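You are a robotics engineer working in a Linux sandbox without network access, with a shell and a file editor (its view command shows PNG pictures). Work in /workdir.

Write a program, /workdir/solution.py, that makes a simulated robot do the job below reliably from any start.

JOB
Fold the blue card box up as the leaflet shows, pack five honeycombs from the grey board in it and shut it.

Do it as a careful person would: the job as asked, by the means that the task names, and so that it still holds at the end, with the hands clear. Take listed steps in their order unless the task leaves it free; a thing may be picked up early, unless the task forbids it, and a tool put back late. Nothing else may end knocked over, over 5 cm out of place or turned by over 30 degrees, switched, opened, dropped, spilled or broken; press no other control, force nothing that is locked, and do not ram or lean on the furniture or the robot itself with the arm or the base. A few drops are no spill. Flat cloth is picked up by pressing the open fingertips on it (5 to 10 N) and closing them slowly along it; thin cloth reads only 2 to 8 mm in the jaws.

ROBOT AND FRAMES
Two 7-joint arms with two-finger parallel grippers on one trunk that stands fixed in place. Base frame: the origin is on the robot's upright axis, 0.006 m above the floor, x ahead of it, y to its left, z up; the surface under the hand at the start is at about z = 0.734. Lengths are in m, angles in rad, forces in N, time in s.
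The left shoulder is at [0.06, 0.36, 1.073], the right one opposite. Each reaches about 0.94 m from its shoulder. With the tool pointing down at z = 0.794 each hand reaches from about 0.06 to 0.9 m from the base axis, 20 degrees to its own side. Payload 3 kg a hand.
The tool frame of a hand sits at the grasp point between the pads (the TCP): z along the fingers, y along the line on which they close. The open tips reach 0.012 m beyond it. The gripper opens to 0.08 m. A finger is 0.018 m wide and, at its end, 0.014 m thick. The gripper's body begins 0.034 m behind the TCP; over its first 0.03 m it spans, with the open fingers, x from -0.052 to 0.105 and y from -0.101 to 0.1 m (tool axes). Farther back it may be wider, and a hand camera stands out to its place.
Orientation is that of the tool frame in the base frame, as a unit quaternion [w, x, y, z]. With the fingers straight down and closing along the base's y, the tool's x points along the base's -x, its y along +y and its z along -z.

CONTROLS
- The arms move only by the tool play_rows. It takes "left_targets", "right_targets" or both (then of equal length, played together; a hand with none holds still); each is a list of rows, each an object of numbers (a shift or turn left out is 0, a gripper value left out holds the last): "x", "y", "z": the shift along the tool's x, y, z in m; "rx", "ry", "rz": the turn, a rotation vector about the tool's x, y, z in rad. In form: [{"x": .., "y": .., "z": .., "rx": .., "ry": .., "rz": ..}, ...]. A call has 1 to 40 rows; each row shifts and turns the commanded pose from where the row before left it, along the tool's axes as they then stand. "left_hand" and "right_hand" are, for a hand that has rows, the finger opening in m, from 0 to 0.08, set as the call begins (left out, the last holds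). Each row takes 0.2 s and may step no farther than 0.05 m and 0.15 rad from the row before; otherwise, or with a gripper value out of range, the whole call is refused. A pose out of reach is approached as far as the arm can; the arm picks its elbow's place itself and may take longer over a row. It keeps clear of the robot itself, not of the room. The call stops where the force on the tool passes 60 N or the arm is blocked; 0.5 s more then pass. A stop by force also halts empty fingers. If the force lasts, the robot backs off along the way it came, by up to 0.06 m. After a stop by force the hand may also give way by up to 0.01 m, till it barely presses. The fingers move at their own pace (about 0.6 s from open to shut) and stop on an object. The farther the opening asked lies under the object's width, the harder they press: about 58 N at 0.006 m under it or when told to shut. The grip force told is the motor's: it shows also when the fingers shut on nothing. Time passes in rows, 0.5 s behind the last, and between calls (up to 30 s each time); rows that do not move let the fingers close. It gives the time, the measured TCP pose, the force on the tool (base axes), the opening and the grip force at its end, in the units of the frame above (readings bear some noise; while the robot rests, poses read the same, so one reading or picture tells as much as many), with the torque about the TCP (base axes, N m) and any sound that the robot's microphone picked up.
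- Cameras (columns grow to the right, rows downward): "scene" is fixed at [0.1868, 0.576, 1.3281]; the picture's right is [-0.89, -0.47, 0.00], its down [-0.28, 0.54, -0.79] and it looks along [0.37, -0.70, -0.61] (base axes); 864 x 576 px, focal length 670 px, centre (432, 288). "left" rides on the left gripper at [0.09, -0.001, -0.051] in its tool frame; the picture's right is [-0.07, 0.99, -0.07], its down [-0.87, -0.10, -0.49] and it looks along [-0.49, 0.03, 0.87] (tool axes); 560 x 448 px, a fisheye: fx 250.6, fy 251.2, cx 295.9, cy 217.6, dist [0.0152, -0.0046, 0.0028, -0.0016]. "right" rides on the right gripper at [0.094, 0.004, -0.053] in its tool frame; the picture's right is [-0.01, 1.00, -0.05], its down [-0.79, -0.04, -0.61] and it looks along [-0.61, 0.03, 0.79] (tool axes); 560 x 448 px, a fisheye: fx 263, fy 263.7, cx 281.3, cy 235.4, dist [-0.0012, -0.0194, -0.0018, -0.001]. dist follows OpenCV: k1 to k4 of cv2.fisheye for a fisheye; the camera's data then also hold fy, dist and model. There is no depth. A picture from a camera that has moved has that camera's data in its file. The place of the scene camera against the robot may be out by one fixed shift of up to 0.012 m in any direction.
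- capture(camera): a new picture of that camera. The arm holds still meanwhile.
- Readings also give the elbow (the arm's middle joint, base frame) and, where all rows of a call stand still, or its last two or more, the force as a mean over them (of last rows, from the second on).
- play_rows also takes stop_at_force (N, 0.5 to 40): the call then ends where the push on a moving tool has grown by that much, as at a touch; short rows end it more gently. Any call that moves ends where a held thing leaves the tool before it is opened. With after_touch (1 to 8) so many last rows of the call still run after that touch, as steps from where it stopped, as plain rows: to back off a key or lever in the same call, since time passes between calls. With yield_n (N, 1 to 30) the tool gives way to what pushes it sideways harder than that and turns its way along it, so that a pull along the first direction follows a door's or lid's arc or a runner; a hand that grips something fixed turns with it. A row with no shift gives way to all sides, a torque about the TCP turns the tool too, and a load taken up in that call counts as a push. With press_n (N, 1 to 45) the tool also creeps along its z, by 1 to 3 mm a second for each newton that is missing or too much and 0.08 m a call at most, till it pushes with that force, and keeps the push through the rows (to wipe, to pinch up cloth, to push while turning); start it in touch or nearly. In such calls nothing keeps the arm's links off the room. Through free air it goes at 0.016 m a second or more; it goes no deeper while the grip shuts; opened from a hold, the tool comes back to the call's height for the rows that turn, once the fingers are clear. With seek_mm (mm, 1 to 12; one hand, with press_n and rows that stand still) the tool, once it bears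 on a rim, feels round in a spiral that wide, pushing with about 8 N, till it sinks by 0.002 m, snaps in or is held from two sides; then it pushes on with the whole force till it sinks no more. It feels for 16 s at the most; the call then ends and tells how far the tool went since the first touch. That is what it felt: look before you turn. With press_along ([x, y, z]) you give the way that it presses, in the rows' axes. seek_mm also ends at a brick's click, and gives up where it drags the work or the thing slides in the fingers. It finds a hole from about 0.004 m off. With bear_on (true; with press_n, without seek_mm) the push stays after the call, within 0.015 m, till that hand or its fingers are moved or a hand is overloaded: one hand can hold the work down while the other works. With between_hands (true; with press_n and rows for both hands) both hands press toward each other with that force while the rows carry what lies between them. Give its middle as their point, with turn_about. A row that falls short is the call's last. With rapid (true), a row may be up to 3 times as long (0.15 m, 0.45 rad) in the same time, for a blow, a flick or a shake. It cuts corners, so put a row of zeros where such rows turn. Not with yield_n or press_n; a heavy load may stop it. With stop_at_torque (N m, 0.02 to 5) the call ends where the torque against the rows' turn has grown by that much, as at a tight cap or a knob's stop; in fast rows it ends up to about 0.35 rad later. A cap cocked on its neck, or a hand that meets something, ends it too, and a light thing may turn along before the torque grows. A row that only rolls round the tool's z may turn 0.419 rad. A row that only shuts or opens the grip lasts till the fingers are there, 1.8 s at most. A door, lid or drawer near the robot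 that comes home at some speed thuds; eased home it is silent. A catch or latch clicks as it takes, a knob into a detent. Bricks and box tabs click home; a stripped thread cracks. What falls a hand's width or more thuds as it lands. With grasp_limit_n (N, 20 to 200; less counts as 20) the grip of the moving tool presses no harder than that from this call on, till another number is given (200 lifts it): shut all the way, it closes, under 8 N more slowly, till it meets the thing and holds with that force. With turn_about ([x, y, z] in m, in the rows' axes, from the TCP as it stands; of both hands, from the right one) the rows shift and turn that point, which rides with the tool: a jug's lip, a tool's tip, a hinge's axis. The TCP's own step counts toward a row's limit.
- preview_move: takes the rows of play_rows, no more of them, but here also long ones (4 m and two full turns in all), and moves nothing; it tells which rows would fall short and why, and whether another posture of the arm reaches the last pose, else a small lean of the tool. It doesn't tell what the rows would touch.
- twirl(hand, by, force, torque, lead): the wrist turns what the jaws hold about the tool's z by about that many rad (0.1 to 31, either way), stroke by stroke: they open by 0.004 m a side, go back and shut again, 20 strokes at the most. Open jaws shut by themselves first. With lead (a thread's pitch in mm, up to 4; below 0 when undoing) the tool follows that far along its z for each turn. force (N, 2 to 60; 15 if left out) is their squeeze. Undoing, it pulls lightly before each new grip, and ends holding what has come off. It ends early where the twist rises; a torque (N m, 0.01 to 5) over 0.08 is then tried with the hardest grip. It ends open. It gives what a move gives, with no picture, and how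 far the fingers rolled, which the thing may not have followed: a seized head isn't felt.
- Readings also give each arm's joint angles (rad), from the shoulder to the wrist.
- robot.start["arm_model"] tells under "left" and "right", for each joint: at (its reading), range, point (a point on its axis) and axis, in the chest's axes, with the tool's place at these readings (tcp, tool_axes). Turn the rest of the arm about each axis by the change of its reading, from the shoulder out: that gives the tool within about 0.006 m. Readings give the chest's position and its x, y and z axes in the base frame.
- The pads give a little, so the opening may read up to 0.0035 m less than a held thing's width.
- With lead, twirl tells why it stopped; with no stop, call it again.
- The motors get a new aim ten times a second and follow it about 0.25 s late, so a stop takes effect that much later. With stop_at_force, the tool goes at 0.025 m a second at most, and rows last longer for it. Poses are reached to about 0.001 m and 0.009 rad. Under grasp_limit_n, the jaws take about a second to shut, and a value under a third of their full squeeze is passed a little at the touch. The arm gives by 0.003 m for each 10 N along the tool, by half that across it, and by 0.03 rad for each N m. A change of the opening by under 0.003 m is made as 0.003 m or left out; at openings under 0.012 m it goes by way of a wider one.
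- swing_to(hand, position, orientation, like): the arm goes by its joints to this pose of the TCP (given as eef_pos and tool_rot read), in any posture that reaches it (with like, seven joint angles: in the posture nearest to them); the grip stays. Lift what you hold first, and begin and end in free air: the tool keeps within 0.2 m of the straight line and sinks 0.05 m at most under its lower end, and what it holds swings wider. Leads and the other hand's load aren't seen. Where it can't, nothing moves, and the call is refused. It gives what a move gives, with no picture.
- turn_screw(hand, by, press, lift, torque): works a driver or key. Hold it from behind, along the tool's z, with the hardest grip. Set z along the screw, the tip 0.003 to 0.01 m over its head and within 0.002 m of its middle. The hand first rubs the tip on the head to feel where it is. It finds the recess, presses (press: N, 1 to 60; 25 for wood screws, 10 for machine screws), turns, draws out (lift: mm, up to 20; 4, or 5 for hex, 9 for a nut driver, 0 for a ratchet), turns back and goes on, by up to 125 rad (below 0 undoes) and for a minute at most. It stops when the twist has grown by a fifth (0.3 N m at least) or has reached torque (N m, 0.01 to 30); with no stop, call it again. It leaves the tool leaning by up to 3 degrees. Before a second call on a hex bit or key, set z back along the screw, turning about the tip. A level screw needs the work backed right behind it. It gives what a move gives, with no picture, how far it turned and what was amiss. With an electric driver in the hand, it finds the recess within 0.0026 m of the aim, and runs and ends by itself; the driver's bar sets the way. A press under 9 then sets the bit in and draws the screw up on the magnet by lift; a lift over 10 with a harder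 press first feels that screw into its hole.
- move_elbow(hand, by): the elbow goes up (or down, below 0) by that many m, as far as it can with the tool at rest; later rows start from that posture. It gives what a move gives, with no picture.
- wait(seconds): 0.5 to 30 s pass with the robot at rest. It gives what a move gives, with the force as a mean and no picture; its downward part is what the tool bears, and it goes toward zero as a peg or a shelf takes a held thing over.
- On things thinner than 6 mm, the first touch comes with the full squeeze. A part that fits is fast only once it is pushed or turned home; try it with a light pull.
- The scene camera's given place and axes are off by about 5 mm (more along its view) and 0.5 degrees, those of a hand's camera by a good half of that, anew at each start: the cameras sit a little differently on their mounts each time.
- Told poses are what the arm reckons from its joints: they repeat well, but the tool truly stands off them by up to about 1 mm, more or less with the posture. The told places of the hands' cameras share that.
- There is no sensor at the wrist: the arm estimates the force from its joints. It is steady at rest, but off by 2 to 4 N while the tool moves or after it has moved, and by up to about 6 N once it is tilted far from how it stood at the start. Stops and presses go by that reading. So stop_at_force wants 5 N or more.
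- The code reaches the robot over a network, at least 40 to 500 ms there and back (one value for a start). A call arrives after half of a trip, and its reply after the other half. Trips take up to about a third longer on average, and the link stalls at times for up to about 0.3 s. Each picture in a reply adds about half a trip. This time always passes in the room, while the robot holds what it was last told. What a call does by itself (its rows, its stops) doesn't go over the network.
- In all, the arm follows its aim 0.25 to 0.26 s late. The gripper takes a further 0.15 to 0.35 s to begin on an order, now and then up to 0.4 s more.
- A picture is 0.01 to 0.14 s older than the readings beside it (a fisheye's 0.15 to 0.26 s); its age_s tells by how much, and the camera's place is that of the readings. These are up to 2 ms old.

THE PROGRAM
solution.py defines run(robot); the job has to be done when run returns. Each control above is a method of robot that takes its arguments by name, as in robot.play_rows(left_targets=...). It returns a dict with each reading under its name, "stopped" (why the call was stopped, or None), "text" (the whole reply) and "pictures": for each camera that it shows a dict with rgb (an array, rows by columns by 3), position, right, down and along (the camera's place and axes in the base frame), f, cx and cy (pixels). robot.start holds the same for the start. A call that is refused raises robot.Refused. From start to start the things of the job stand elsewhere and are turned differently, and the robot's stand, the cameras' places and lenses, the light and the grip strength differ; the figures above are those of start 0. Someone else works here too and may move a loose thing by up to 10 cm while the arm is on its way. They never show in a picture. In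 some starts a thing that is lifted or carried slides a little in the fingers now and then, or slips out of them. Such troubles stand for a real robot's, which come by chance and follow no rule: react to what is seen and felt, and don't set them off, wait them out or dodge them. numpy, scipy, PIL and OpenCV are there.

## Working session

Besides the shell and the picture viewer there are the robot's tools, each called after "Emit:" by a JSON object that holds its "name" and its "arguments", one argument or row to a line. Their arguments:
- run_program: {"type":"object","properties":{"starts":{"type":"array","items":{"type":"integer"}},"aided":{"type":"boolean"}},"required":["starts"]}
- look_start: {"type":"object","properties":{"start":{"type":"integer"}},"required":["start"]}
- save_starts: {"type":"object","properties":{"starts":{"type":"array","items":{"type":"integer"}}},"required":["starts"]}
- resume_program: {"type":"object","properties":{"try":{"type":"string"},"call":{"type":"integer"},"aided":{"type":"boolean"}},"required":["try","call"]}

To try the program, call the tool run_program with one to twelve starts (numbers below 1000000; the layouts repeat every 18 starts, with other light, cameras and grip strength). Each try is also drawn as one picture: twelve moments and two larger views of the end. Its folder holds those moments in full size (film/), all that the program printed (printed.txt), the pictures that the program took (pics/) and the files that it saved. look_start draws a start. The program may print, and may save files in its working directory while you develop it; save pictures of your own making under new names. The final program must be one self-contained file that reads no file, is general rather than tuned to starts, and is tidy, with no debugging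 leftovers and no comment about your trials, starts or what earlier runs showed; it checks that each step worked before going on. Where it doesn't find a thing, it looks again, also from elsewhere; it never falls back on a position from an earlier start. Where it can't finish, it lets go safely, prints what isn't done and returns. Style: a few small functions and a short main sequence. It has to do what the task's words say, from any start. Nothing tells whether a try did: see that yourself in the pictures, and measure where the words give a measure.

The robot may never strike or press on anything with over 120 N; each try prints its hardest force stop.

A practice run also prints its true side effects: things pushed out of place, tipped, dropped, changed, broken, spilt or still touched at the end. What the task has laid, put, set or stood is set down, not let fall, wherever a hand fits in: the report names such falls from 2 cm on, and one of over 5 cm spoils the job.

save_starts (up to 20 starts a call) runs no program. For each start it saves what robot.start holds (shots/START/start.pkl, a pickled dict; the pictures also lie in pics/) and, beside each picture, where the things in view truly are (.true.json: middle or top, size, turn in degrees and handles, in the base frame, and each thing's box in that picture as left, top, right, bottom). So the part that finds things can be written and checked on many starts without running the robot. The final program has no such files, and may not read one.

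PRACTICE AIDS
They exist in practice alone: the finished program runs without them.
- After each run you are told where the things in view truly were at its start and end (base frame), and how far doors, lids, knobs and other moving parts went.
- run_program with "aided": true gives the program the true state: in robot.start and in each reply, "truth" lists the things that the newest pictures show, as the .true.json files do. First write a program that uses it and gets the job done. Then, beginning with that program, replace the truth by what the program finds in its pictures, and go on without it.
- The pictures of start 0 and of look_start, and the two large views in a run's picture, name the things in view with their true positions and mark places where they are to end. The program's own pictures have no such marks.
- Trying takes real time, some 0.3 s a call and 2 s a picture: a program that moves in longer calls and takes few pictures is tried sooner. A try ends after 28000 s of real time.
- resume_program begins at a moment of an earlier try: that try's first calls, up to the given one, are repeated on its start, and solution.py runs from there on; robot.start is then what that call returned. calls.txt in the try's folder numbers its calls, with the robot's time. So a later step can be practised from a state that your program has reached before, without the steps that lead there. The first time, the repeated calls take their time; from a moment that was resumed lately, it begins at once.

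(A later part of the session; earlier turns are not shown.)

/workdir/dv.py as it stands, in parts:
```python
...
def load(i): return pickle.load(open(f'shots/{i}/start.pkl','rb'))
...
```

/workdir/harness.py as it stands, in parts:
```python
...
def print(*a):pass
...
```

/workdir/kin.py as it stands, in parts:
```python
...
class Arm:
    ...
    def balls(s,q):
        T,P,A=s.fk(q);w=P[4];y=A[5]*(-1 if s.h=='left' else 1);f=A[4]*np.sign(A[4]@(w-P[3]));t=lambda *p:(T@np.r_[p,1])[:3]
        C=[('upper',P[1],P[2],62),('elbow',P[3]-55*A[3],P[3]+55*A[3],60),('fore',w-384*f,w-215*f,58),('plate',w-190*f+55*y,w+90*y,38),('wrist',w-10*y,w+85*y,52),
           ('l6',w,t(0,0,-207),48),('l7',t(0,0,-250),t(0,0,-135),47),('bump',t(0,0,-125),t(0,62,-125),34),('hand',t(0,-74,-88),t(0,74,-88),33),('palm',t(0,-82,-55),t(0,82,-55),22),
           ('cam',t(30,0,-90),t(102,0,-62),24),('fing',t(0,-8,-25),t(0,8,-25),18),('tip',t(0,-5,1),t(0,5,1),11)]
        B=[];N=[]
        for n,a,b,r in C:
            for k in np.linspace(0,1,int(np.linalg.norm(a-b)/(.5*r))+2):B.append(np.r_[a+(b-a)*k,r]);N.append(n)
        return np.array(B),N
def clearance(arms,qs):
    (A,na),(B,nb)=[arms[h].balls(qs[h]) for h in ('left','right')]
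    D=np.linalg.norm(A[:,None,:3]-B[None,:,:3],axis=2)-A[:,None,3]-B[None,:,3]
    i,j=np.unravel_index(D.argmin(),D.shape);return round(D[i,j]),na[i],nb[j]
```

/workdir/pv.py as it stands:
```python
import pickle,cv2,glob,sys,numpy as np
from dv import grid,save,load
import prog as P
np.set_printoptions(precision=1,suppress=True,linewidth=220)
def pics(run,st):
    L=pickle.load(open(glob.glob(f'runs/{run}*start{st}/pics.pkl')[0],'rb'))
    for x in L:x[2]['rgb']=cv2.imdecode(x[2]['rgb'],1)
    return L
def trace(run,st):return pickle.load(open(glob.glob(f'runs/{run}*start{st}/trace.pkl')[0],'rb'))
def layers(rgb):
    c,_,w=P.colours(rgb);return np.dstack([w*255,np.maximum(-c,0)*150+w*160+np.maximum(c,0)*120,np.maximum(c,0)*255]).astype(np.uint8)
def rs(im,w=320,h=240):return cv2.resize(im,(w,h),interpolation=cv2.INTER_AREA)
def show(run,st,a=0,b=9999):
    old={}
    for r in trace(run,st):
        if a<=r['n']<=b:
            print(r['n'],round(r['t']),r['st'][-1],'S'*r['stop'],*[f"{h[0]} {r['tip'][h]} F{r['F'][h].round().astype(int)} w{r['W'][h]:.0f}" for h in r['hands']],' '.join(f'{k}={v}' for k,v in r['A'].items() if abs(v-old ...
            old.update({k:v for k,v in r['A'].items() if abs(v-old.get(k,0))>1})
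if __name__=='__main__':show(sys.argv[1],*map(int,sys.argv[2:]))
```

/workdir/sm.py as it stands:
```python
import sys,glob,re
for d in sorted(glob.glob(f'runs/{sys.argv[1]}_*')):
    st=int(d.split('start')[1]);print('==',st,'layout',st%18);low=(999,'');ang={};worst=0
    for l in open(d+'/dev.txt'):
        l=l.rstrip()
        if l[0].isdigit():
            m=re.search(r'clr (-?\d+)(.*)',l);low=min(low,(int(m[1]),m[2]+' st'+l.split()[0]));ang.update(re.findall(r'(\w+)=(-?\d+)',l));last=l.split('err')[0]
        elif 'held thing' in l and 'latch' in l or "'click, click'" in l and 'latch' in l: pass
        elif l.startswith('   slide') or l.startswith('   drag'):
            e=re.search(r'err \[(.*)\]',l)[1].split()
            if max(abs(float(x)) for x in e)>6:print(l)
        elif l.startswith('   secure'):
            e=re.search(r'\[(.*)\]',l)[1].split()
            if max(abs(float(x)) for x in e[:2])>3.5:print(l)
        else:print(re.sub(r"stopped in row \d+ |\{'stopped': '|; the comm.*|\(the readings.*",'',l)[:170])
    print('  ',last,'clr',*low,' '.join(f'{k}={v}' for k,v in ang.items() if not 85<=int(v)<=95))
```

```bash
cd /workdir; sed -i "s/,'e',\*r\['err'\] if r\['err'\] and np.linalg.norm(r\['err'\]\[0\])>2 else '')/,*(('e',*r['err']) if r['err'] and np.linalg.norm(r['err'][0]-le)>1.5 else ''));le=r['err'][0] if r['err'] and np.linalg.norm(r['err'][0]-le)>1.5 else le/; s/    old={}/    old={};le=0/" pv.py; python pv.py 058 39 108 112 | cut -c1-130; python pv.py 058 39 167 171| cut -c1-130;  python pv.py 058 39 214 227 | cut -c1-130; python - <<'E'
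import pv,numpy as np
for st,ns in (39,range(84,113)),(45,range(100,127)):
  for r in pv.trace('058',st):
    if r['n'] in ns and (r['n']%4==0 or 'press' in r['st'][-1] or 'relax' in r['st'][-1]):print(st,r['n'],r['st'][-1],r['tip']['right'],r['F']['right'].round(),np.array(r['q']['right']),r['c'][0])
E
```

```text
108 303 fold_ears:629  l [  0.2 115.9  68.5] F[1 1 1] w76 RS=80 RFE=-11 RBE=76 LBE=77
109 305 fold_back_ears:639  l [ 78.7 115.5  28.3] F[2 2 1] w42 
110 310 fold_back_ears:640 S l [78.3 62.9  9.7] F[ 2  9 -1] w42 RBE=128 LS=80
111 311 relax:389 S r [ 31.  -50.8   4.7] F[-2  1 -1] w34 RBE=108 e [ 2.5 -9.2 -0.7] -2.3
112 314 withdraw:421  l [-149.7  136.1  189.6] F[-1  2  1] w42 RBE=76 LFE=-13 e [  2.7 -13.5  -0.7] -3.3
167 469 withdraw:421  l [-143.5  141.3  190.8] F[1 3 0] w34 RFE=84 LFE=-13 LS=85 RS=77 LBE=90 RBE=87 e [ 0.1 21.9 -0.7] 2.3
168 471 withdraw:421  r [ 134.3 -132.9  189.4] F[-3  0 -2] w76 RFE=66 e [-0.6 26.8 -0.7] 2.3
214 586 astride:664  r [ 13.4 -63.   53. ] F[-3 -1  0] w33 WT=51 IW=10 LBE=90 FW=94 RFE=112 LS=77 LFE=110 RBE=87 e [-0.7  1.9 -0.7
215 587 astride:664  r [ 14.5 -64.   52.7] F[-2  2  3] w26 RFE=108 LFE=108
216 588 astride:664  r [ 14.9 -66.8  52.2] F[-2  3  4] w21 WT=53 IW=8
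217 590 astride:664  r [ 14.7 -69.   51.7] F[-2  3  7] w15 WT=56 FW=92 RFE=104 LS=79 LFE=104
218 597 press:383  r [ 15.1 -72.4  28.2] F[-4 22 31] w19 WT=98 FW=88 IW=56 RFE=90 LS=91 LFE=90 e [-0.  -1.7 -0.7] -0.2
219 599 relax:389  r [ 15.  -73.1  28.4] F[-6 14  4] w19 
220 601 let_go:410 S r [ 15.  -73.   28.4] F[-4  2 -1] w18 
221 602 let_go:411  r [ 14.8 -72.5  30.4] F[-4  2  1] w29 WT=90 IW=42
222 604 relax:389  l [-34.2  46.9   4.6] F[0 1 2] w35 
223 606 withdraw:421  l [-141.4  143.5  190.3] F[ 1  2 -2] w34 FW=86 RS=91 e [-0.  -4.5 -0.7] -1.2
224 609 withdraw:421  r [ 132.9 -135.3  188.4] F[-3  0 -1] w28 RFE=84 IW=30 WT=57 LS=86 FW=52 RS=86 e [ 0.  12.5 -0.7] -1.2
39 84 press:383 [ 33.1 -46.5   4.3] [-5.  8. 32.] [ 0.2  1.2  0.9  1.5 -1.   0.8 -0.2] 209
39 88 feel_edge:581 [ 32.9 -48.5   4.3] [-5.  8. 32.] [ 0.2  1.2  0.9  1.5 -1.   0.8 -0.2] 99
39 92 wait:371 [ 35.  -49.    4.5] [-1.  4. 34.] [ 0.2  1.2  0.9  1.5 -1.   0.8 -0.2] 51
39 100 fold_ears:626 [ 31.8 -48.6   4.5] [-1.  3. 35.] [ 0.2  1.2  0.9  1.5 -1.   0.8 -0.2] 112
39 104 fold_ears:625 [ 31.7 -48.6   4.5] [-1.  3. 35.] [ 0.2  1.2  0.9  1.5 -1.   0.8 -0.2] 61
39 108 fold_ears:629 [ 31.6 -48.8   4.5] [-2.  4. 34.] [ 0.2  1.2  0.9  1.5 -1.   0.8 -0.2] 85
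39 111 relax:389 [ 31.  -50.8   4.7] [-2.  1. -1.] [ 0.2  1.2  0.9  1.5 -1.   0.7 -0.1] 26
39 112 withdraw:421 [ 30.8 -50.4   4.8] [-2.  0. -2.] [ 0.2  1.2  0.9  1.5 -1.   0.7 -0.1] 209
45 100 withdraw:421 [ 29.8 -48.    4.5] [3. 1. 7.] [ 0.1  1.3  1.   1.6 -1.2  0.8 -0.1] 221
45 108 hold:394 [ 32.6 -46.1  59.9] [-2.  2. -0.] [ 0.   1.2  1.1  1.7 -1.1  0.9 -0.1] 215
45 110 press:383 [ 32.7 -46.5   4.2] [-2.  7. 31.] [ 0.1  1.2  1.   1.6 -1.2  0.8 -0.1] 228
45 116 fold_ears:628 [ 32.4 -47.    4.2] [-3.  5. 33.] [ 0.1  1.2  1.   1.6 -1.2  0.8 -0.1] 17
45 120 fold_ears:628 [ 32.3 -47.2   4.2] [-1.  3. 34.] [ 0.1  1.2  1.   1.6 -1.2  0.8 -0.1] 18
45 124 fold_back_ears:640 [ 32.6 -47.7   4.4] [-1.  0. 33.] [ 0.1  1.2  1.   1.6 -1.2  0.8 -0.1] 22
45 125 relax:389 [ 33.5 -48.2   4.7] [-2. -1.  0.] [ 0.1  1.2  1.   1.6 -1.2  0.8 -0.1] 23
```

```bash
cd /workdir && grep -h "relax" runs/058_start39/dev.txt runs/058_start45/dev.txt | grep '!' ; python - <<'E'
import pv,numpy as np
for st in 36,37,39,40,41,45:
  for r in pv.trace('058',st):
    if r['st'][-1]=='fold_back_ears:640' or r['st'][-1]=='fold_ears:628' and r['stop']:
        h=r['hands'][0];A=r['A'];print(st,r['n'],r['st'][-1][-8:],'S'*r['stop'],h[0],r['tip'][h],r['F']['left'].round(),r['F']['right'].round(),*[f'{k}={A[k]}' for k in('LS','RS','LBE','RBE','LFE','RFE') if k in A],*r['err'],*r['c'])
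E
python pv.py 058 39 162 166| cut -c1-130; python pv.py 058 40 136 140| cut -c1-130
```

```text
  ! 111 relax:389 {'stopped': 'stopped in row 2 (right hand): the force on the tool passed its limit at 60 N (the readings are from after the stop) (hand on the '}
  ! 125 relax:389 {'stopped': 'stopped in row 2 (right hand): the force on the tool passed its limit at 60 N (the readings are from after the stop) (hand on the '}
36 98 ears:640  l [77.6 57.9 10.8] [-4. 14.  0.] [ 2. -3. 34.] LS=81 RS=81 LBE=78 RBE=135 LFE=-18 RFE=-12 [-0.6 -1.1 -0.8] -0.3 22 hand hand
36 103 ears:640  l [-77.1  52.3  10.3] [ 1.  2. -1.] [ 2. -0. 34.] LS=81 RS=84 LBE=138 RBE=88 LFE=-18 RFE=-12 [-0.6 -1.1 -0.8] 0.7 65 hand hand
37 98 ears:640  l [77.7 59.2 11. ] [-1. 14.  1.] [ 3. -1. 35.] LS=81 RS=81 RBE=136 RFE=-12 [-2.8 -0.9 -0.5] -0.2 25 hand hand
37 103 ears:640  l [-77.   52.4   9.8] [1. 1. 0.] [ 2.  3. 35.] LS=81 RS=83 LBE=137 RBE=88 RFE=-12 [-2.8 -0.9 -0.5] -0.2 62 hand hand
39 110 ears:640 S l [78.3 62.9  9.7] [ 2.  9. -1.] [-2. -3. 36.] LS=80 RS=80 RBE=128 RFE=-11 [-0.7 -0.9 -0.7] -0.3 25 wrist l6
39 142 ears:640  l [77.6 56.6 10.1] [-3. 11.  1.] [-0. -2. 34.] LS=79 RS=80 RBE=135 LFE=-13 RFE=-11 [ 0.8  0.2 -0.7] -0.2 21 hand hand
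39 147 ears:640  l [-76.4  52.6   9.9] [ 1.  3. -3.] [-1.  1. 34.] LS=79 RS=84 LBE=140 RBE=87 RFE=-11 [ 0.8  0.2 -0.7] -0.2 65 hand hand
39 165 ears:628 S r [ -0.5 -63.9   4.5] [-1.  9. 32.] [-1.  1. -2.] LS=85 LBE=90 RBE=87 LFE=-13 RFE=125 [-3.3  1.4 -0.7] -0.7 30 hand hand
40 110 ears:640  l [79.  61.1 11.1] [ 3. 18.  0.] [-1. -7. 38.] LS=81 RS=80 RBE=134 LFE=-18 RFE=-12 [-2.4  0.1  0. ] 0.5 28 hand hand
40 115 ears:640  l [-76.5  52.4   9.4] [-1.  1.  0.] [-1. -1. 36.] LS=80 RS=83 LBE=136 RBE=88 LFE=-18 RFE=-12 [-1.8 -0.7  0. ] 0.5 60 hand hand
40 138 ears:628 S r [  0.7 -59.    4.7] [ 1.  3. 33.] [-2. -2. -2.] LS=79 LBE=88 RBE=88 LFE=128 RFE=130 [-2.  -1.2  0. ] 0.7 25 hand hand
41 99 ears:640  l [76.6 58.8  9.2] [-1. 10.  1.] [ 2. -2. 34.] LS=81 RS=80 RBE=133 RFE=-11 [-1.   0.8  0.1] -0.4 22 hand hand
41 104 ears:640  l [-78.3  53.2   9.3] [ 0. -1.  1.] [ 2. -2. 35.] LS=80 RS=84 LBE=139 RBE=87 RFE=-11 [-1.7  0.1  0.1] -0.4 62 hand hand
45 98 ears:640 S l [78.1 64.  10.7] [ 2.  4. -2.] [ 1.  2. 32.] LS=81 RS=82 RBE=130 RFE=-12 [-3.9 -1.2 -0.6] -0.4 28 hand hand
45 124 ears:640 S l [76.8 60.5  9.2] [-3.  3. -2.] [-1.  0. 33.] LS=80 RS=76 RBE=130 RFE=-12 [-0.9 -1.2 -0.6] -0.3 22 hand hand
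45 147 ears:640  l [75.5 56.8  9.2] [-1. 11. -0.] [ 2. -1. 33.] LS=80 RS=76 LBE=80 RBE=133 RFE=-12 [-1.1 -0.3 -0.6] -0.1 22 hand hand
45 152 ears:640  l [-78.7  52.4   9.5] [ 1. -0. -1.] [ 1. -1. 33.] LS=80 RS=85 LBE=141 RBE=87 RFE=-12 [-1.1 -0.3 -0.6] -0.1 64 hand hand
163 455 fold_ears:625  r [  83.7 -116.    51.9] F[-2  0 -2] w76 LBE=90 RFE=-11 LS=85 RBE=87 RS=84
164 458 fold_ears:626  r [  84.4 -117.     4.3] F[ 0 -1  1] w76 
165 465 fold_ears:628 S r [ -0.5 -63.9   4.5] F[-1  1 -2] w76 RFE=125 LFE=-13 e [-3.3  1.4 -0.7] -0.7
166 467 relax:389  l [-34.7  50.2   5.1] F[ 0  2 -1] w34 RFE=87 e [ 0.8 19.8 -0.7] 2.3
136 354 fold_ears:625  r [ -82.4 -116.3   53.2] F[-1 -2 -2] w76 LBE=88 LFE=-18 LS=88 RBE=88 RS=75 e [-2.  -1.2  0. ] -0.3
137 356 fold_ears:626  r [ -82.7 -116.8    4.5] F[-2 -1 -2] w76 
138 364 fold_ears:628 S r [  0.7 -59.    4.7] F[-2 -2 -2] w76 RFE=130 LFE=128 LS=79
139 365 relax:389  l [-35.4  48.6   4.6] F[-3  1  2] w34 RFE=127 LFE=125
140 368 withdraw:421  l [-145.2  164.3  189.4] F[ 0 -1  0] w34 RFE=122 LFE=120 RS=73 e [-1.6  4.5  0. ] 0.7
```

```bash
cd /workdir && python - <<'E'
s=open('kin.py').read()
s=s.replace("        B=[];N=[]\n","        C+=[('edge',t(x,-90,z),t(x,90,z),12) for x in(-20,20) for z in(-50,-66,-82)]\n        B=[];N=[]\n")
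open('kin.py','w').write(s)
E
cat > t28.py <<'E'
import pv,kin,pickle,sys,numpy as np,collections
S=pickle.load(open('shots/11/start.pkl','rb'));arms={h:kin.Arm(S,h) for h in('left','right')}
D=collections.defaultdict(list)
for st in map(int,sys.argv[2:]):
  for r in pv.trace(sys.argv[1],st):
    if r['c'][0]<50:
        c=kin.clearance(arms,r['q'])
        if c[0]<14:h=(r['hands'] or ['left'])[0];D[' '.join(r['st'][-2:])].append((c[0],st,*c[1:],r['F'][h].round().astype(int).tolist()))
for k,v in D.items():print(k,len(v),*sorted(v)[:2])
E
python t28.py 058 36 37 40 41 45
```

```text
fold_back_ears:634 fold_ears:628 28 (-1, 45, 'edge', 'edge', [1, 1, -1]) (-1, 45, 'edge', 'edge', [1, 1, -1])
fold_back_ears:640 7 (6, 36, 'edge', 'edge', [-4, 14, 0]) (6, 45, 'edge', 'edge', [-1, 11, 0])
fold_back_ears:641 5 (3, 41, 'edge', 'edge', [-1, 5, 1]) (3, 45, 'edge', 'edge', [2, 6, 1])
fold_ears:628 23 (-1, 40, 'edge', 'edge', [-1, -5, -2]) (0, 40, 'edge', 'edge', [-1, -5, -2])
fold_front:682 5 (10, 40, 'edge', 'edge', [7, -1, 5]) (11, 41, 'edge', 'edge', [6, -3, 7])
fold_front:683 latch:692 11 (10, 40, 'edge', 'edge', [6, -2, 4]) (12, 36, 'edge', 'edge', [7, -5, 8])
fold_front:683 latch:695 3 (13, 36, 'edge', 'edge', [2, -4, 0]) (13, 41, 'edge', 'edge', [0, -5, 0])
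fold_front:683 latch:698 5 (9, 40, 'l7', 'edge', [-1, -2, -4]) (10, 37, 'l7', 'edge', [0, 0, -1])
fold_front:683 latch:699 5 (4, 40, 'l7', 'edge', [-1, -2, -2]) (7, 37, 'l7', 'edge', [0, 1, -1])
latch:700 touch:365 5 (6, 40, 'l7', 'edge', [0, -3, 3]) (6, 41, 'l7', 'edge', [0, -2, 4])
release:401 relax:389 3 (7, 40, 'edge', 'edge', [-3, 1, 2]) (8, 45, 'edge', 'edge', [-2, -1, 0])
release:403 withdraw:421 4 (-12, 40, 'edge', 'l7', [1, 0, -1]) (-11, 40, 'edge', 'l7', [0, 1, -1])
fold_back:729 1 (13, 41, 'edge', 'l7', [-6, 1, -3])
crease:604 feel_edge:581 1 (11, 45, 'wrist', 'l7', [1, -1, 0])
feel_edge:582 touch:365 1 (7, 45, 'wrist', 'l7', [1, -1, 3])
crease:604 feel_edge:585 1 (5, 45, 'wrist', 'l7', [9, -1, 0])
fold_wing:704 crease:608 1 (8, 45, 'wrist', 'l6', [1, -1, 4])
crease:609 wait:371 1 (8, 45, 'wrist', 'l6', [0, -1, 4])
```

```bash
cd /workdir && ls && cat mk.sh && cat src/a_geo.py && cat src/b_see.py
```

```text
M.pkl
__pycache__
ana.py
dv.py
e1.py
e2.py
e3.py
ed.py
ff.py
geo.py
harness.py
kin.py
lg.py
lib.py
mk.sh
off.py
pics
prog.py
pv.py
runs
s2.py
shots
show.py
sm.py
solution.py
src
start0
steps.py
t1.py
t10.py
t11.py
t12.py
t13.py
t14.py
t15.py
t16.py
t17.py
t18.py
t19.py
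t2.py
t20.py
t21.py
t22.py
t23.py
t24.py
t25.py
t26.py
t27.py
t28.py
t3.py
t4.py
t5.py
t6.py
t7.py
t8.py
t9.py
v
#!/bin/bash
# ./mk.sh final | ./mk.sh FIRST LAST [RUN] [exp.py]  (dev harness)
cd /workdir; cat src/[a-f]_*.py > prog.py
if [ "$1" = final ]; then cp prog.py solution.py; else (cat prog.py; echo "FIRST,LAST,RUN=$1,$2,'$3'"; cat harness.py $4) > solution.py; fi
python -c "import solution"
"""Fold the blue card box, pack five honeycombs into it and shut it.

Lengths are in mm, angles in degrees, and poses are 4x4 matrices. The box frame lies on the
table under the middle of the box's floor, with u to the right, v toward the lid and z up.
"""
import re
from contextlib import suppress
from itertools import product

import cv2
import numpy as np
from scipy import ndimage
from scipy.optimize import least_squares
from scipy.spatial.transform import Rotation

LEFT, RIGHT = HANDS = "left", "right"
SIGN = {LEFT: -1, RIGHT: 1}
SHOULDER = {LEFT: np.array([60, 360, 1073]), RIGHT: np.array([60, -360, 1073])}
ELBOW_OUT = [-0.8, 1.2, 1.3, 2.3, -1.45, 1.15, -0.2]  # a posture that keeps the wrists apart
TIP, HEEL = (0, 0, 12), (-9, 0, 12)  # fingertips: their middle, their edge opposite the camera
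EYE = (92, 0, -52)  # the hand camera's place on the tool
TABLE = 738  # the rough height of the table, till it has been felt
Z = np.array([0, 0, 1.0])


class Stuck(Exception):
    """A step can't be completed."""


# ---------------------------------------------------------------- poses

def heading(angle):
    return np.array([np.cos(np.radians(angle)), np.sin(np.radians(angle)), 0])


def turn(axis, angle):
    return Rotation.from_rotvec(np.radians(angle) * np.asarray(axis, float)).as_matrix()


def pose(place, rotation=np.eye(3), point=(0, 0, 0)):
    """The pose with this rotation that puts its own point at the place."""
    matrix = np.eye(4)
    matrix[:3, :3], matrix[:3, 3] = rotation, place - rotation @ point
    return matrix


def level(x, y, z, yaw):
    return pose([x, y, z], turn(Z, yaw))


def tool(place, camera, lean=0, toward=None, point=TIP):
    """A hand pointing down with its camera at a heading, leaning toward it or another heading."""
    down = np.column_stack([heading(camera), heading(camera - 90), -Z])
    axis = heading(90 + (camera if toward is None else toward))
    return pose(place, turn(axis, lean) @ down, point)


def carry(frames, points):
    """Points given in a frame, or in each of many frames, in the outer frame."""
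    return points @ np.swapaxes(frames[..., :3, :3], -1, -2) + frames[..., None, :3, 3]


def between(a, b):
    """Shift and rotation vector (rad) from pose a to pose b, along a's axes."""
    step = np.linalg.inv(a) @ b
    return step[:3, 3], Rotation.from_matrix(step[:3, :3]).as_rotvec()


def blend(a, b, share):
    shift, spin = between(a, b)
    return a @ pose(shift * share, Rotation.from_rotvec(spin * share).as_matrix())


def slack(hand, poses):
    """How far the wrist stays inside the shell that the arm reaches with ease."""
    span = np.linalg.norm(poses[..., :3, 3] - 207 * poses[..., :3, 2] - SHOULDER[hand], axis=-1)
    return np.minimum(span - 350, 775 - span)


# ---------------------------------------------------------------- the card

def blank():
    """Panels of the flat blank: parent, point on the crease, heading away from it, outline."""
    def both(*half):
        return [*half, *((-u, v) for u, v in half[::-1])]

    panels = {
        "floor": (None, (0, 76.5), 270, both((81.5, -76.5), (81.5, 76.5))),
        "front": ("floor", (0, -76.5), 270, both((83, -121.7), (83, -76.5))),
        "top": ("front", (0, -121.7), 270, both((79.5, -128.4), (79.5, -121.7))),
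        "inner": ("top", (0, -128.4), 270, both((29, -171.3), (29, -174), (62, -174),
                                                (62, -171.3), (76.5, -171.3), (79, -128.4))),
        "back": ("floor", (0, 76.5), 90, both((81, 76.5), (81, 121.5))),
        "lid": ("back", (0, 121.5), 90, both((77.2, 121.5), (77.2, 264.5))),
        "flap": ("lid", (0, 264.5), 90, both((73, 264.5), (60.5, 302)))}
    pairs = {
        "side": ("floor", (81.5, 0), 0,
                 [(81.5, -73.3), (126.5, -73.3), (126.5, 73.3), (81.5, 73.3)]),
        "back ear": ("{} side", (100, 73.3), 90,
                     [(83, 73.3), (125.3, 73.3), (125.3, 107), (115.5, 124.5), (83, 124.5)]),
        "front ear": ("{} side", (100, -73.3), 270,
                      [(83, -132.5), (115.5, -132.5), (125.3, -112), (125.3, -73.3), (83, -73.3)]),
        "wing": ("lid", (77.2, 0), 0, [(77.2, 126), (87, 131), (96, 139), (105, 151),
                                       (114.5, 170), (114.5, 245), (77.2, 258)])}
    for (name, (parent, (u, v), away, outline)), (side, s) in product(pairs.items(), SIGN.items()):
        panels[f"{side} {name}"] = (parent.format(side), (s * u, v), 90 + s * (away - 90),
                                    [(s * a, b) for a, b in outline[::s]])
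    return panels


PANELS = blank()


def outlines(folds, spacing=6):
    """For each panel, points along its edge and their outward normals, with creases at these angles."""
    frames = {None: np.eye(4)}
    for name, (parent, crease, away, outline) in PANELS.items():
        hinge, bend = np.r_[crease, 1.5], turn(heading(away - 90), folds.get(name, 0))
        frames[name] = frame = frames[parent] @ pose(hinge, bend, hinge)
        face = 2.3 if frame[2, 2] > 0.99 else 0
        corners, marks = carry(frame, np.insert(np.array(outline, float), 2, face, axis=1)), []
        for corner, side in zip(corners, np.roll(corners, -1, 0) - corners):
            length = np.linalg.norm(side)
            count, normal = round(length / spacing), np.cross(side, frame[:3, 2]) / length
            marks += [(corner + side * (i + 0.5) / count, normal) for i in range(count)]
        yield np.array(marks)


def edges(folds, spacing=6):
    return np.vstack(list(outlines(folds, spacing))).swapaxes(0, 1)


# ---------------------------------------------------------------- seeing

def colours(rgb):
    """Three layers: card (+1) against table (-1), surely one of these two, and honeycomb."""
    smooth = cv2.GaussianBlur(np.float32(rgb), (0, 0), 1) + 3
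    chroma = np.log(smooth[..., ::2] / smooth[..., 1:2])
    lit = chroma[smooth[..., 1] > 35]
    green, blue = -lit.sum(1), lit[:, 1] - lit[:, 0]
    table = np.median(lit[green >= np.percentile(green, 80)], axis=0)
    card = np.median(lit[blue >= np.percentile(blue, 98)], axis=0)
    card = [min(card[0], table[0]), max(card[1], table[1] + 0.35)]
    wax = (chroma[..., 0] > -0.1) & (chroma[..., 1] < table[1] - 0.22) & (smooth[..., 0] > 35)
    share = np.maximum(chroma @ np.linalg.pinv([card, table]), 0)
    share[wax | (smooth[..., 1] < 15) | (share.sum(2) < 0.45)] = 0
    clear = share.any(2) & (chroma @ [1, 0.4] < 0.65 * table @ [1, 0.4]) | (share[..., 0] > 0.5)
    return np.float32([np.clip(share @ [2.5, -2.5], -1, 1), clear, wax])


class View:
    """A picture that can be asked what it shows at points of the room."""

    def __init__(self, name, picture, mounts):
        self.name, self.lens, self.mounts = name, picture, mounts
        self.eye = np.array(picture["position"]) * 1000
        self.axes = np.array([picture["right"], picture["down"], picture["along"]]).T
        self.card, self.clear, self.wax = colours(picture["rgb"])

    def pixels(self, points):
        error, lens = self.mounts[self.name], self.lens
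        rays = ((points - self.eye) @ self.axes - error[:3]) @ turn(error[3:], 0.1)
        radius = np.hypot(rays[..., 0], rays[..., 1]) + 1e-9
        angle = np.arctan2(radius, np.maximum(rays[..., 2], 1e-3))
        bent = angle * np.polyval([*lens["dist"][::-1], 1], angle ** 2) if "dist" in lens \
            else np.tan(angle)
        row = lens["cy"] + lens.get("fy", lens["f"]) * rays[..., 1] * bent / radius
        column = lens["cx"] + lens["f"] * rays[..., 0] * bent / radius
        return np.array([row, column])

    def shows(self, layer, points):
        return ndimage.map_coordinates(layer, self.pixels(points), order=1)

    def covers(self, frame, folds):
        """The pixels of card, less those of table, that a box in this state would cover."""
        shadow = np.zeros(self.card.shape, np.uint8)
        for marks in outlines(folds):
            cv2.fillPoly(shadow, [np.int32(self.pixels(carry(frame, marks[:, 0]))[::-1].T.copy())], 1)
        return self.card[shadow > 0].sum()


def match(views, frames, folds, reach, spacing=6):
    """How many mm of the box's outline the views confirm, less those that they refute."""
    points, normals = edges(folds, spacing)
    total = 0
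    for view in views:
        inner, outer = (view.shows(view.card, carry(frames, points + d * normals))
                        for d in (-reach, reach))
        total += ((inner > 0.5) & (outer < -0.5)).sum(-1) - (inner < -0.5).sum(-1)
    return total * spacing


def search(views, folds, middle, span, yaws):
    """The box's rough place (x, y, z, yaw), tried on a grid about a guess of the card's middle."""
    steps = np.arange(-span, span + 1, 12)
    places = [np.r_[middle + [dx, dy, 0] - 65 * heading(yaw + 90), yaw]
              for yaw, dx, dy in product(yaws, steps, steps)]
    frames = np.array([level(*place) for place in places])
    return places[np.argmax(match(views, frames, folds, 10, 20))]


def refine(views, folds, place, cameras=(), height=False):
    """Fit the box's place to the card's edges; also its height or cameras' mounts, if asked."""
    (points, normals), free = edges(folds), np.array([1, 1, height, 1])

    def profiles(values, reach):
        views[0].mounts.update(zip(cameras, values[4:].reshape(-1, 6)))
        strips = points[:, None] + normals[:, None] * np.linspace(-reach, reach, 9)[:, None]
        strips = carry(level(*place + free * values[:4]), strips)
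        return np.vstack([view.shows(view.card, strips) for view in views])

    def misfit(values, reach, good):
        return np.r_[profiles(values, reach)[good].mean(1) * reach, values * 0.3]

    def slopes(values, *args):
        return np.transpose([misfit(values + d, *args) - misfit(values - d, *args)
                             for d in np.eye(len(values)) * 0.1]) / 0.2

    values = np.zeros(4 + 6 * len(cameras))
    for reach in 16, 9, 5:
        across = profiles(values, reach)
        good = (across[:, 0] > 0.5) & (across[:, -1] < -0.5)
        values = least_squares(misfit, values, slopes, loss="soft_l1", max_nfev=12, ftol=1e-3,
                               args=(reach, good)).x
    profiles(values, 5)
    return place + free * values[:4]


class Table:
    """A map of the table: its rim, the things on it and the middle of the blank."""
    CELL, CORNER = 5, np.array([100, -700])

    def __init__(self, views, z):
        flat = self.CORNER + self.CELL * np.moveaxis(np.mgrid[:200, :300], 0, -1)
        grid = np.insert(flat * 1.0, 2, z, axis=-1)
        seen = np.array([view.shows(view.card, grid) for view in views])
        blue = ndimage.gaussian_filter((seen > 0.5).any(0) * 1.0, 110 / self.CELL)
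        self.middle = grid.reshape(-1, 3)[blue.argmax()]
        clear = [view.shows(view.clear, grid) > 0.5 for view in views if view.name in HANDS]
        clear = self.patches(ndimage.binary_closing(np.any(clear, axis=0)), 5, 200000)
        if not clear.any():
            raise Stuck("the table isn't in view")
        hull = cv2.convexHull(cv2.findNonZero(np.uint8(clear)))
        top = cv2.fillConvexPoly(np.zeros(clear.shape), hull, 1) > 0
        distance = ndimage.distance_transform_edt
        self.rim = (distance(top) - distance(~top)) * self.CELL
        self.room = distance(~self.patches(top & ~clear, 3, 12000)) * self.CELL
        wax = np.mean([view.shows(view.wax, grid + 28 * Z) for view in views], axis=0)
        spots = ndimage.white_tophat(wax * (self.room == 0), 13)
        self.board = grid.reshape(-1, 3)[ndimage.gaussian_filter(spots, 60 / self.CELL).argmax()]

    def patches(self, mask, thinnest, area):
        labels, _ = ndimage.label(ndimage.binary_opening(mask, iterations=thinnest))
        return (labels > 0) & (np.bincount(labels.ravel())[labels] * self.CELL ** 2 > area)

    def least(self, layer, points):
        """The smallest distance, in the layer rim or room, of each set of points."""
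        cells = np.moveaxis((points[..., :2] - self.CORNER) / self.CELL, -1, 0)
        return ndimage.map_coordinates(layer, cells, order=1, mode="nearest").min(-1)


def honeycombs(view, frame, middle, span=170):
    """Middle, heading of a flat and width of each hexagon, bright in red, on a level with a point."""
    def square(half):
        return np.insert(np.moveaxis(np.mgrid[-half:half + 1, -half:half + 1], 0, -1), 2, 0, axis=-1)

    grid = middle + square(span)
    red, green, _ = (view.shows(layer, carry(frame, grid))
                     for layer in cv2.split(np.float32(view.lens["rgb"])))
    slope = np.array(np.gradient(ndimage.gaussian_filter(np.log(red + 20), 1.2)))
    slope /= np.hypot(*slope) + 0.012
    inflow = -np.gradient(slope[0], axis=0) - np.gradient(slope[1], axis=1)
    shapes, scores, found = list(product(range(0, 60, 4), range(28, 45, 2))), [], []
    for flat, width in shapes:
        radius = np.max([square(27) @ heading(flat + a) for a in range(0, 360, 60)], axis=0)
        scores.append(cv2.filter2D(inflow, -1, np.clip(width / 2 + 0.5 - radius, 0, 1) / 3.46 / width))
    best = np.max(scores, axis=0) * (ndimage.uniform_filter(red - 0.88 * green, 15) > 0)
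    while best.max() > 0.7:
        i, j = np.unravel_index(best.argmax(), best.shape)
        found.append((grid[i, j] * [1, 1, 0], *shapes[np.argmax([score[i, j] for score in scores])]))
        best[np.linalg.norm(grid - grid[i, j], axis=-1) < 27] = 0
    return found
```

```bash
cd /workdir && cat src/c_bot.py
```

```text
# ---------------------------------------------------------------- the robot

class Bot:
    """The robot and what it knows of the box. Its moves are given in the box frame."""

    def __init__(self, robot):
        self.robot, self.told = robot, robot.start
        self.mounts = {name: np.zeros(6) for name in ("scene", *HANDS)}
        self.place, self.folds, self.table = np.zeros(4), {}, None
        self.aims, self.holds, self.heard = {}, {}, ""
        self.settle(*HANDS)

    @property
    def frame(self):
        return level(*self.place)

    def local(self, poses):
        return np.linalg.inv(self.frame) @ poses

    def moved(self, frame):
        self.place = np.r_[frame[:3, 3], self.place[3] + np.degrees(between(self.frame, frame)[1][2])]

    def measured(self, hand):
        rotation = Rotation.from_quat(np.roll(self.told[f"{hand}_tool_rot"], -1))
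        return pose(np.array(self.told[f"{hand}_eef_pos"]) * 1000, rotation.as_matrix())

    def tip(self, hand, point=TIP):
        return carry(self.local(self.measured(hand)), np.array(point))[0]

    def width(self, hand):
        return self.told[f"{hand}_width"] * 1000

    def settle(self, *hands):
        self.aims.update({hand: self.measured(hand) for hand in hands})

    def play(self, paths, step, width=None, **options):
        """Lead hands through poses by step mm a row. Returns why they stopped short, if they did."""
        marks = list(zip(*([self.aims[hand], *self.frame @ np.reshape(path, (-1, 4, 4))]
                           for hand, path in paths.items())))
        rows = []
        for starts, ends in zip(marks, marks[1:]):
            count = 1 + int(max(max(np.linalg.norm(shift) / step, np.linalg.norm(spin) / 0.14)
                                for shift, spin in map(between, starts, ends)))
            rows += [[blend(a, b, (i + 1) / count) for a, b in zip(starts, ends)]
                     for i in range(count)]
        for first in range(0, len(rows), 40):
            orders = {f"{hand}_hand": float(width) / 1000 for hand in paths if width is not None}
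            for hand, poses in zip(paths, zip(*rows[first:first + 40])):
                orders[f"{hand}_targets"] = [
                    dict(zip(("x", "y", "z", "rx", "ry", "rz"), np.r_[shift / 1000, spin].tolist()))
                    for shift, spin in map(between, (self.aims[hand], *poses), poses)]
                self.aims[hand] = poses[-1]
            self.told = self.robot.play_rows(**orders, **options)
            self.heard += self.told.get("heard", "")
            trouble = self.told["stopped"] or next((k for k in self.told if "out of reach" in k), "")
            if trouble:
                self.settle(*paths)
                if "passed its limit" in trouble:
                    self.settle(*HANDS)
                    raise Stuck(trouble)
                slipped = re.search(r"row (\d+).*held thing left", trouble)
                if not slipped:
                    return trouble
                rest = self.local(np.swapaxes(rows[first + int(slipped[1]) - 1:], 0, 1))
                return self.play(dict(zip(paths, rest)), step, width, **options)

    def move(self, hand, path, step=30, width=None, **options):
        trouble = self.play({hand: path}, step, width, **options)
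        if trouble:
            raise Stuck(trouble)

    def ease(self, hand, path, step=5, width=None, limit=35):
        """A slow move that gives up where it meets more than limit N."""
        self.move(hand, path, step, width, stop_at_force=limit)

    def shifted(self, hand, by):
        return pose(by) @ self.local(self.aims[hand])

    def touch(self, hand, lowest=-8, force=6):
        """Go down till the fingertips bear on something, and return its height."""
        if not self.play({hand: self.shifted(hand, (lowest - self.tip(hand)[2]) * Z)}, 3,
                         stop_at_force=force):
            raise Stuck(f"the {hand} hand found nothing under it")
        return self.tip(hand)[2]

    def wait(self, seconds):
        self.told = self.robot.wait(seconds=seconds)

    def swing(self, hand, target):
        quaternion = np.roll(Rotation.from_matrix(target[:3, :3]).as_quat(), 1)
        self.told = self.robot.swing_to(hand=hand, position=(target[:3, 3] / 1000).tolist(),
                                        orientation=quaternion.tolist(), like=ELBOW_OUT)
        self.settle(hand)

    def press(self, hand, force, seconds):
        """Push down, slanting toward the shoulder since the arm gives outward. Returns the way back."""
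        back = (SHOULDER[hand] - self.aims[hand][:3, 3]) * [1, 1, 0]
        way = self.aims[hand][:3, :3].T @ (0.29 * back / np.linalg.norm(back) - 0.96 * Z)
        self.move(hand, [self.shifted(hand, 0 * Z)] * 5 * seconds, press_n=force,
                  bear_on=True, press_along=way.tolist())
        self.settle(hand)
        return pose(-way * force / 2.2)

    def relax(self, hand, back):
        self.move(hand, self.local(self.aims[hand] @ back), 6)
        self.settle(hand)

    def hold(self, hand, grip, force, width):
        """Pin the card to the table."""
        self.move(hand, [pose(90 * Z) @ grip, pose(60 * Z) @ grip], width=width)
        if self.touch(hand) > 8:
            raise Stuck(f"the {hand} hand came down on a wall")
        self.holds[hand] = self.press(hand, force, 1)

    def release(self):
        while self.holds:
            self.relax(*self.holds.popitem())
        self.folds["floor"] = 0
        self.withdraw()

    def let_go(self):
        """Set down what a hand carries, loosen the grips and get clear."""
        for hand in HANDS:
            grips = self.told[f"{hand}_gripper_force"] > 10 and 1 < self.width(hand) < 60
            if grips and hand not in self.holds:
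                self.play({hand: self.shifted(hand, -self.tip(hand)[2] * Z)}, 3, stop_at_force=6)
                self.play({hand: [self.shifted(hand, Z)] * 4}, 3, self.width(hand) + 10)
        self.release()

    def withdraw(self):
        """Take the free hands up and out to their sides, from where they overlook the box."""
        x, y, z = np.clip(self.place[0], 480, 600), np.clip(self.place[1], -60, 260), self.place[2]
        for hand in HANDS:
            s = SIGN[hand]
            post = self.local(tool([x, y + 25 - 195 * s, z + 190], 180 + 70 * s))
            if hand not in self.holds and not np.allclose(self.frame @ post, self.aims[hand], atol=9):
                self.move(hand, [self.shifted(hand, max(0, 120 - self.tip(hand)[2]) * Z), post], 40)

    def see(self, *cameras):
        return [View(name, self.robot.capture(camera=name)["pictures"][name], self.mounts)
                for name in cameras]

    def look(self):
        """Find the box anew, also where it has been moved, and return the views."""
        self.withdraw()
        views = self.see("scene", *(hand for hand in HANDS if hand not in self.holds))
        middle, yaw = self.place[:3] + 65 * heading(self.place[3] + 90), self.place[3]
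        rough = search(views, self.folds, middle, 120, yaw + np.arange(-20, 21, 5))
        here, there = (refine(views, self.folds, place) for place in (self.place, rough))
        gain = np.diff(match(views, np.array([level(*here), level(*there)]), self.folds, 6))[0]
        self.place = there if gain > 200 else here
        return views


def survey(bot):
    """Map the table and find the blank, with pictures from more places till it is found."""
    views = [View(name, picture, bot.mounts) for name, picture in bot.told["pictures"].items()]
    for x, y in (480, 100), (600, 0), (450, 200):
        for hand in HANDS:
            bot.swing(hand, tool([x, y - 290 * SIGN[hand], TABLE + 280], 180))
        views += bot.see("scene", *HANDS)
        rough = search(views[-3:], {}, Table(views[-3:], TABLE).middle, 60, range(-220, 140, 5))
        bot.place = refine(views[-3:], {}, rough, height=True)
        if match(views[-3:], bot.frame, {}, 12) > 1000:
            views += bot.look()
            bot.table = Table(views, bot.place[2])
            bot.place = refine(views[-6:], {}, bot.place, list(bot.mounts))
            return True
    raise Stuck("the flat box isn't in view")


def calibrate(bot):
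    """Feel the table's height, and learn the cameras' mounts from views of the flat blank."""
    secure(bot, FOR_TRAY)
    views, heights = [], []
    for hand, s in SIGN.items():
        bot.move(hand, tool([20 * s, -20 * s, 25], 225 + 90 * s), width=0)
        heights.append(bot.touch(hand, -20) - 3)
        for camera, height in (-65, 130), (0, 200), (55, 130):
            bot.move(hand, tool([20 * s, 40 - 60 * s, height], 220 + (90 + camera) * s), 40, 80)
            views += bot.see(hand)
        bot.withdraw()
    bot.place[2] += np.mean(heights)
    views += bot.see(*bot.mounts)
    bot.place = refine(views, {}, bot.place, list(bot.mounts))
    return match(views[-3:], bot.frame, {}, 4) > 600


# ---------------------------------------------------------------- sliding the box

NOTCHES = (88, -146.5, 315), (114, 139.5, 24), (82, 272, 45)  # u, v and the heading out


def best_place(bot, station):
    """Where the box has room and both arms can do a station's work; its own place if that will do."""
    places = np.array([bot.place, *product(range(440, 661, 10), range(-40, 321, 10),
                                           [bot.place[2]], station["yaws"])])
    frames, table = np.array([level(*place) for place in places]), bot.table
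    fingers, palms = (carry(frames, np.insert(station[k], 2, 0, axis=1)) for k in ("fingers", "palms"))
    margins = [table.least(table.rim, fingers), table.least(table.room, fingers) - 10,
               table.least(table.room, palms),
               table.least(table.room, carry(frames, edges(bot.folds, 30)[0])) - 10]
    margins += [slack(hand, frames @ tool([u, v, 0], 0)) for hand, u, v in station["wrists"]]
    detour = np.linalg.norm((places - station["ideal"]) * [1, 1, 0, 8], axis=1)
    scores = np.minimum(np.min(margins, axis=0), 20) - 0.05 * detour
    best = places[scores.argmax()]
    off = np.linalg.norm((best - bot.place) * [1, 1, 0, 4])
    return bot.place if off < (40 if scores[0] > scores.max() - 12 else 12) else best


def best_route(bot, goal):
    """Frames on a way to the goal that is bowed so as to keep the card off other things."""
    shares, table = np.linspace(0, 1, 41)[:, None], bot.table
    bows = np.array(list(product(range(-120, 121, 20), range(-120, 121, 20), [0], [0])))
    routes = np.array([[level(*place) for place in bot.place + shares * (goal - bot.place) * [1, 1, 0, 1]
                        + np.sin(np.pi * shares) * bow] for bow in bows])
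    card = carry(routes, edges(bot.folds, 20)[0])
    wants = [2 * (30 - table.least(table.room, card)), -0.3 * table.least(table.rim, card)]
    wants += [-slack(hand, pose([0, -130 * s, 0]) @ routes @ tool(0 * Z, 0)) for hand, s in SIGN.items()]
    return routes[np.argmin((np.maximum(wants, 0) ** 2).sum((0, 2)) + 0.1 * (bows ** 2).sum(1))]


def best_notches(bot, route):
    """A notch of the blank and its way out for each hand, and how far they can follow the route."""
    choices, table = [], bot.table
    for s, (one, other) in product((-1, 1), ((0, 1), (1, 0), (1, 1), (0, 2), (2, 0))):
        notches, margins, worth = {}, [], 0.5 if 2 in (one, other) else 1
        for hand, side, (u, v, out) in (LEFT, -s, NOTCHES[one]), (RIGHT, s, NOTCHES[other]):
            notches[hand] = tool([side * u, v, 0], 90 - 90 * side), heading(out) * [side, 1, 1]
            path = route @ notches[hand][0]
            margins += [slack(hand, path) + 10, 4 * table.least(table.rim, path[:, None, :3, 3]),
                        100 + 200 * path[:, :3, 0] @ heading(180 + 100 * SIGN[hand])]
            worth *= 1 if table.least(table.room, path[:1, :3, 3]) > 35 else 0.1
        across = route @ (notches[LEFT][0] - notches[RIGHT][0])[:, 3]
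        margin = np.min(margins + [across[:, 1] - 130], axis=0)
        count = np.argmin(np.r_[margin > 0, False])
        if count > 1:
            choices.append((count * worth, margin[:count].min(), notches, route[:count]))
    if not choices:
        raise Stuck("the box lies out of reach")
    return max(choices, key=lambda choice: choice[:2])[2:]


def slide(bot, route):
    """Lead the flat blank along between fingertips that stand in two of its notches."""
    notches, route = best_notches(bot, route)
    for hand, (grip, out) in notches.items():
        bot.move(hand, [pose(9 * out + z * Z) @ grip for z in (100, 55)], width=0)
    heights = [bot.touch(hand, -25) for hand in HANDS]
    if np.ptp(heights) < 2.5:
        bot.place[2] += np.mean(heights)
        route = pose(np.mean(heights) * Z) @ route
        bot.play({hand: grip for hand, (grip, _) in notches.items()}, 4)
        bot.play({hand: bot.local(route) @ grip for hand, (grip, _) in notches.items()}, 15)
        bot.moved(route[-1])
    bot.play({hand: [bot.shifted(hand, 8 * out + z * Z) for z in (2, 30)]
              for hand, (_, out) in notches.items()}, 10)


def drag(bot, route):
    """Lead the box along by its right side wall."""
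    grip = tool([81.5, -40, 25], 270)
    bot.move(RIGHT, [pose(z * Z) @ grip for z in (80, 35)], width=40)
    bot.ease(RIGHT, grip, limit=8)
    bot.move(RIGHT, [grip] * 5, width=0)
    if not 1 < bot.width(RIGHT) < 6:
        raise Stuck("the side wall isn't between the fingers")
    bot.move(RIGHT, bot.local(route[::2]) @ grip, 12)
    bot.moved(route[-1])
    bot.move(RIGHT, [grip] * 5 + [pose(40 * Z) @ grip], width=22)


def secure(bot, station, hold=None):
    """See that the box lies at a station and, where a hold is given, is pinned down by it."""
    for _ in range(10):
        bot.look()
        goal = best_place(bot, station)
        if goal is not bot.place:
            bot.release()
            (drag if bot.folds.get("right side", 0) > 60 else slide)(bot, best_route(bot, goal))
        elif hold and np.linalg.norm((bot.tip(hold[0]) - carry(hold[1], np.array(TIP)))[0, :2]) > 7:
            bot.release()
            bot.hold(*hold)
            if hold is ON_LID:  # this tips the tray up by the back wall's bend
                bot.folds["floor"] = bot.folds.get("back", 0)
        else:
            return
    raise Stuck("the box can't be brought to a place to work at")
```

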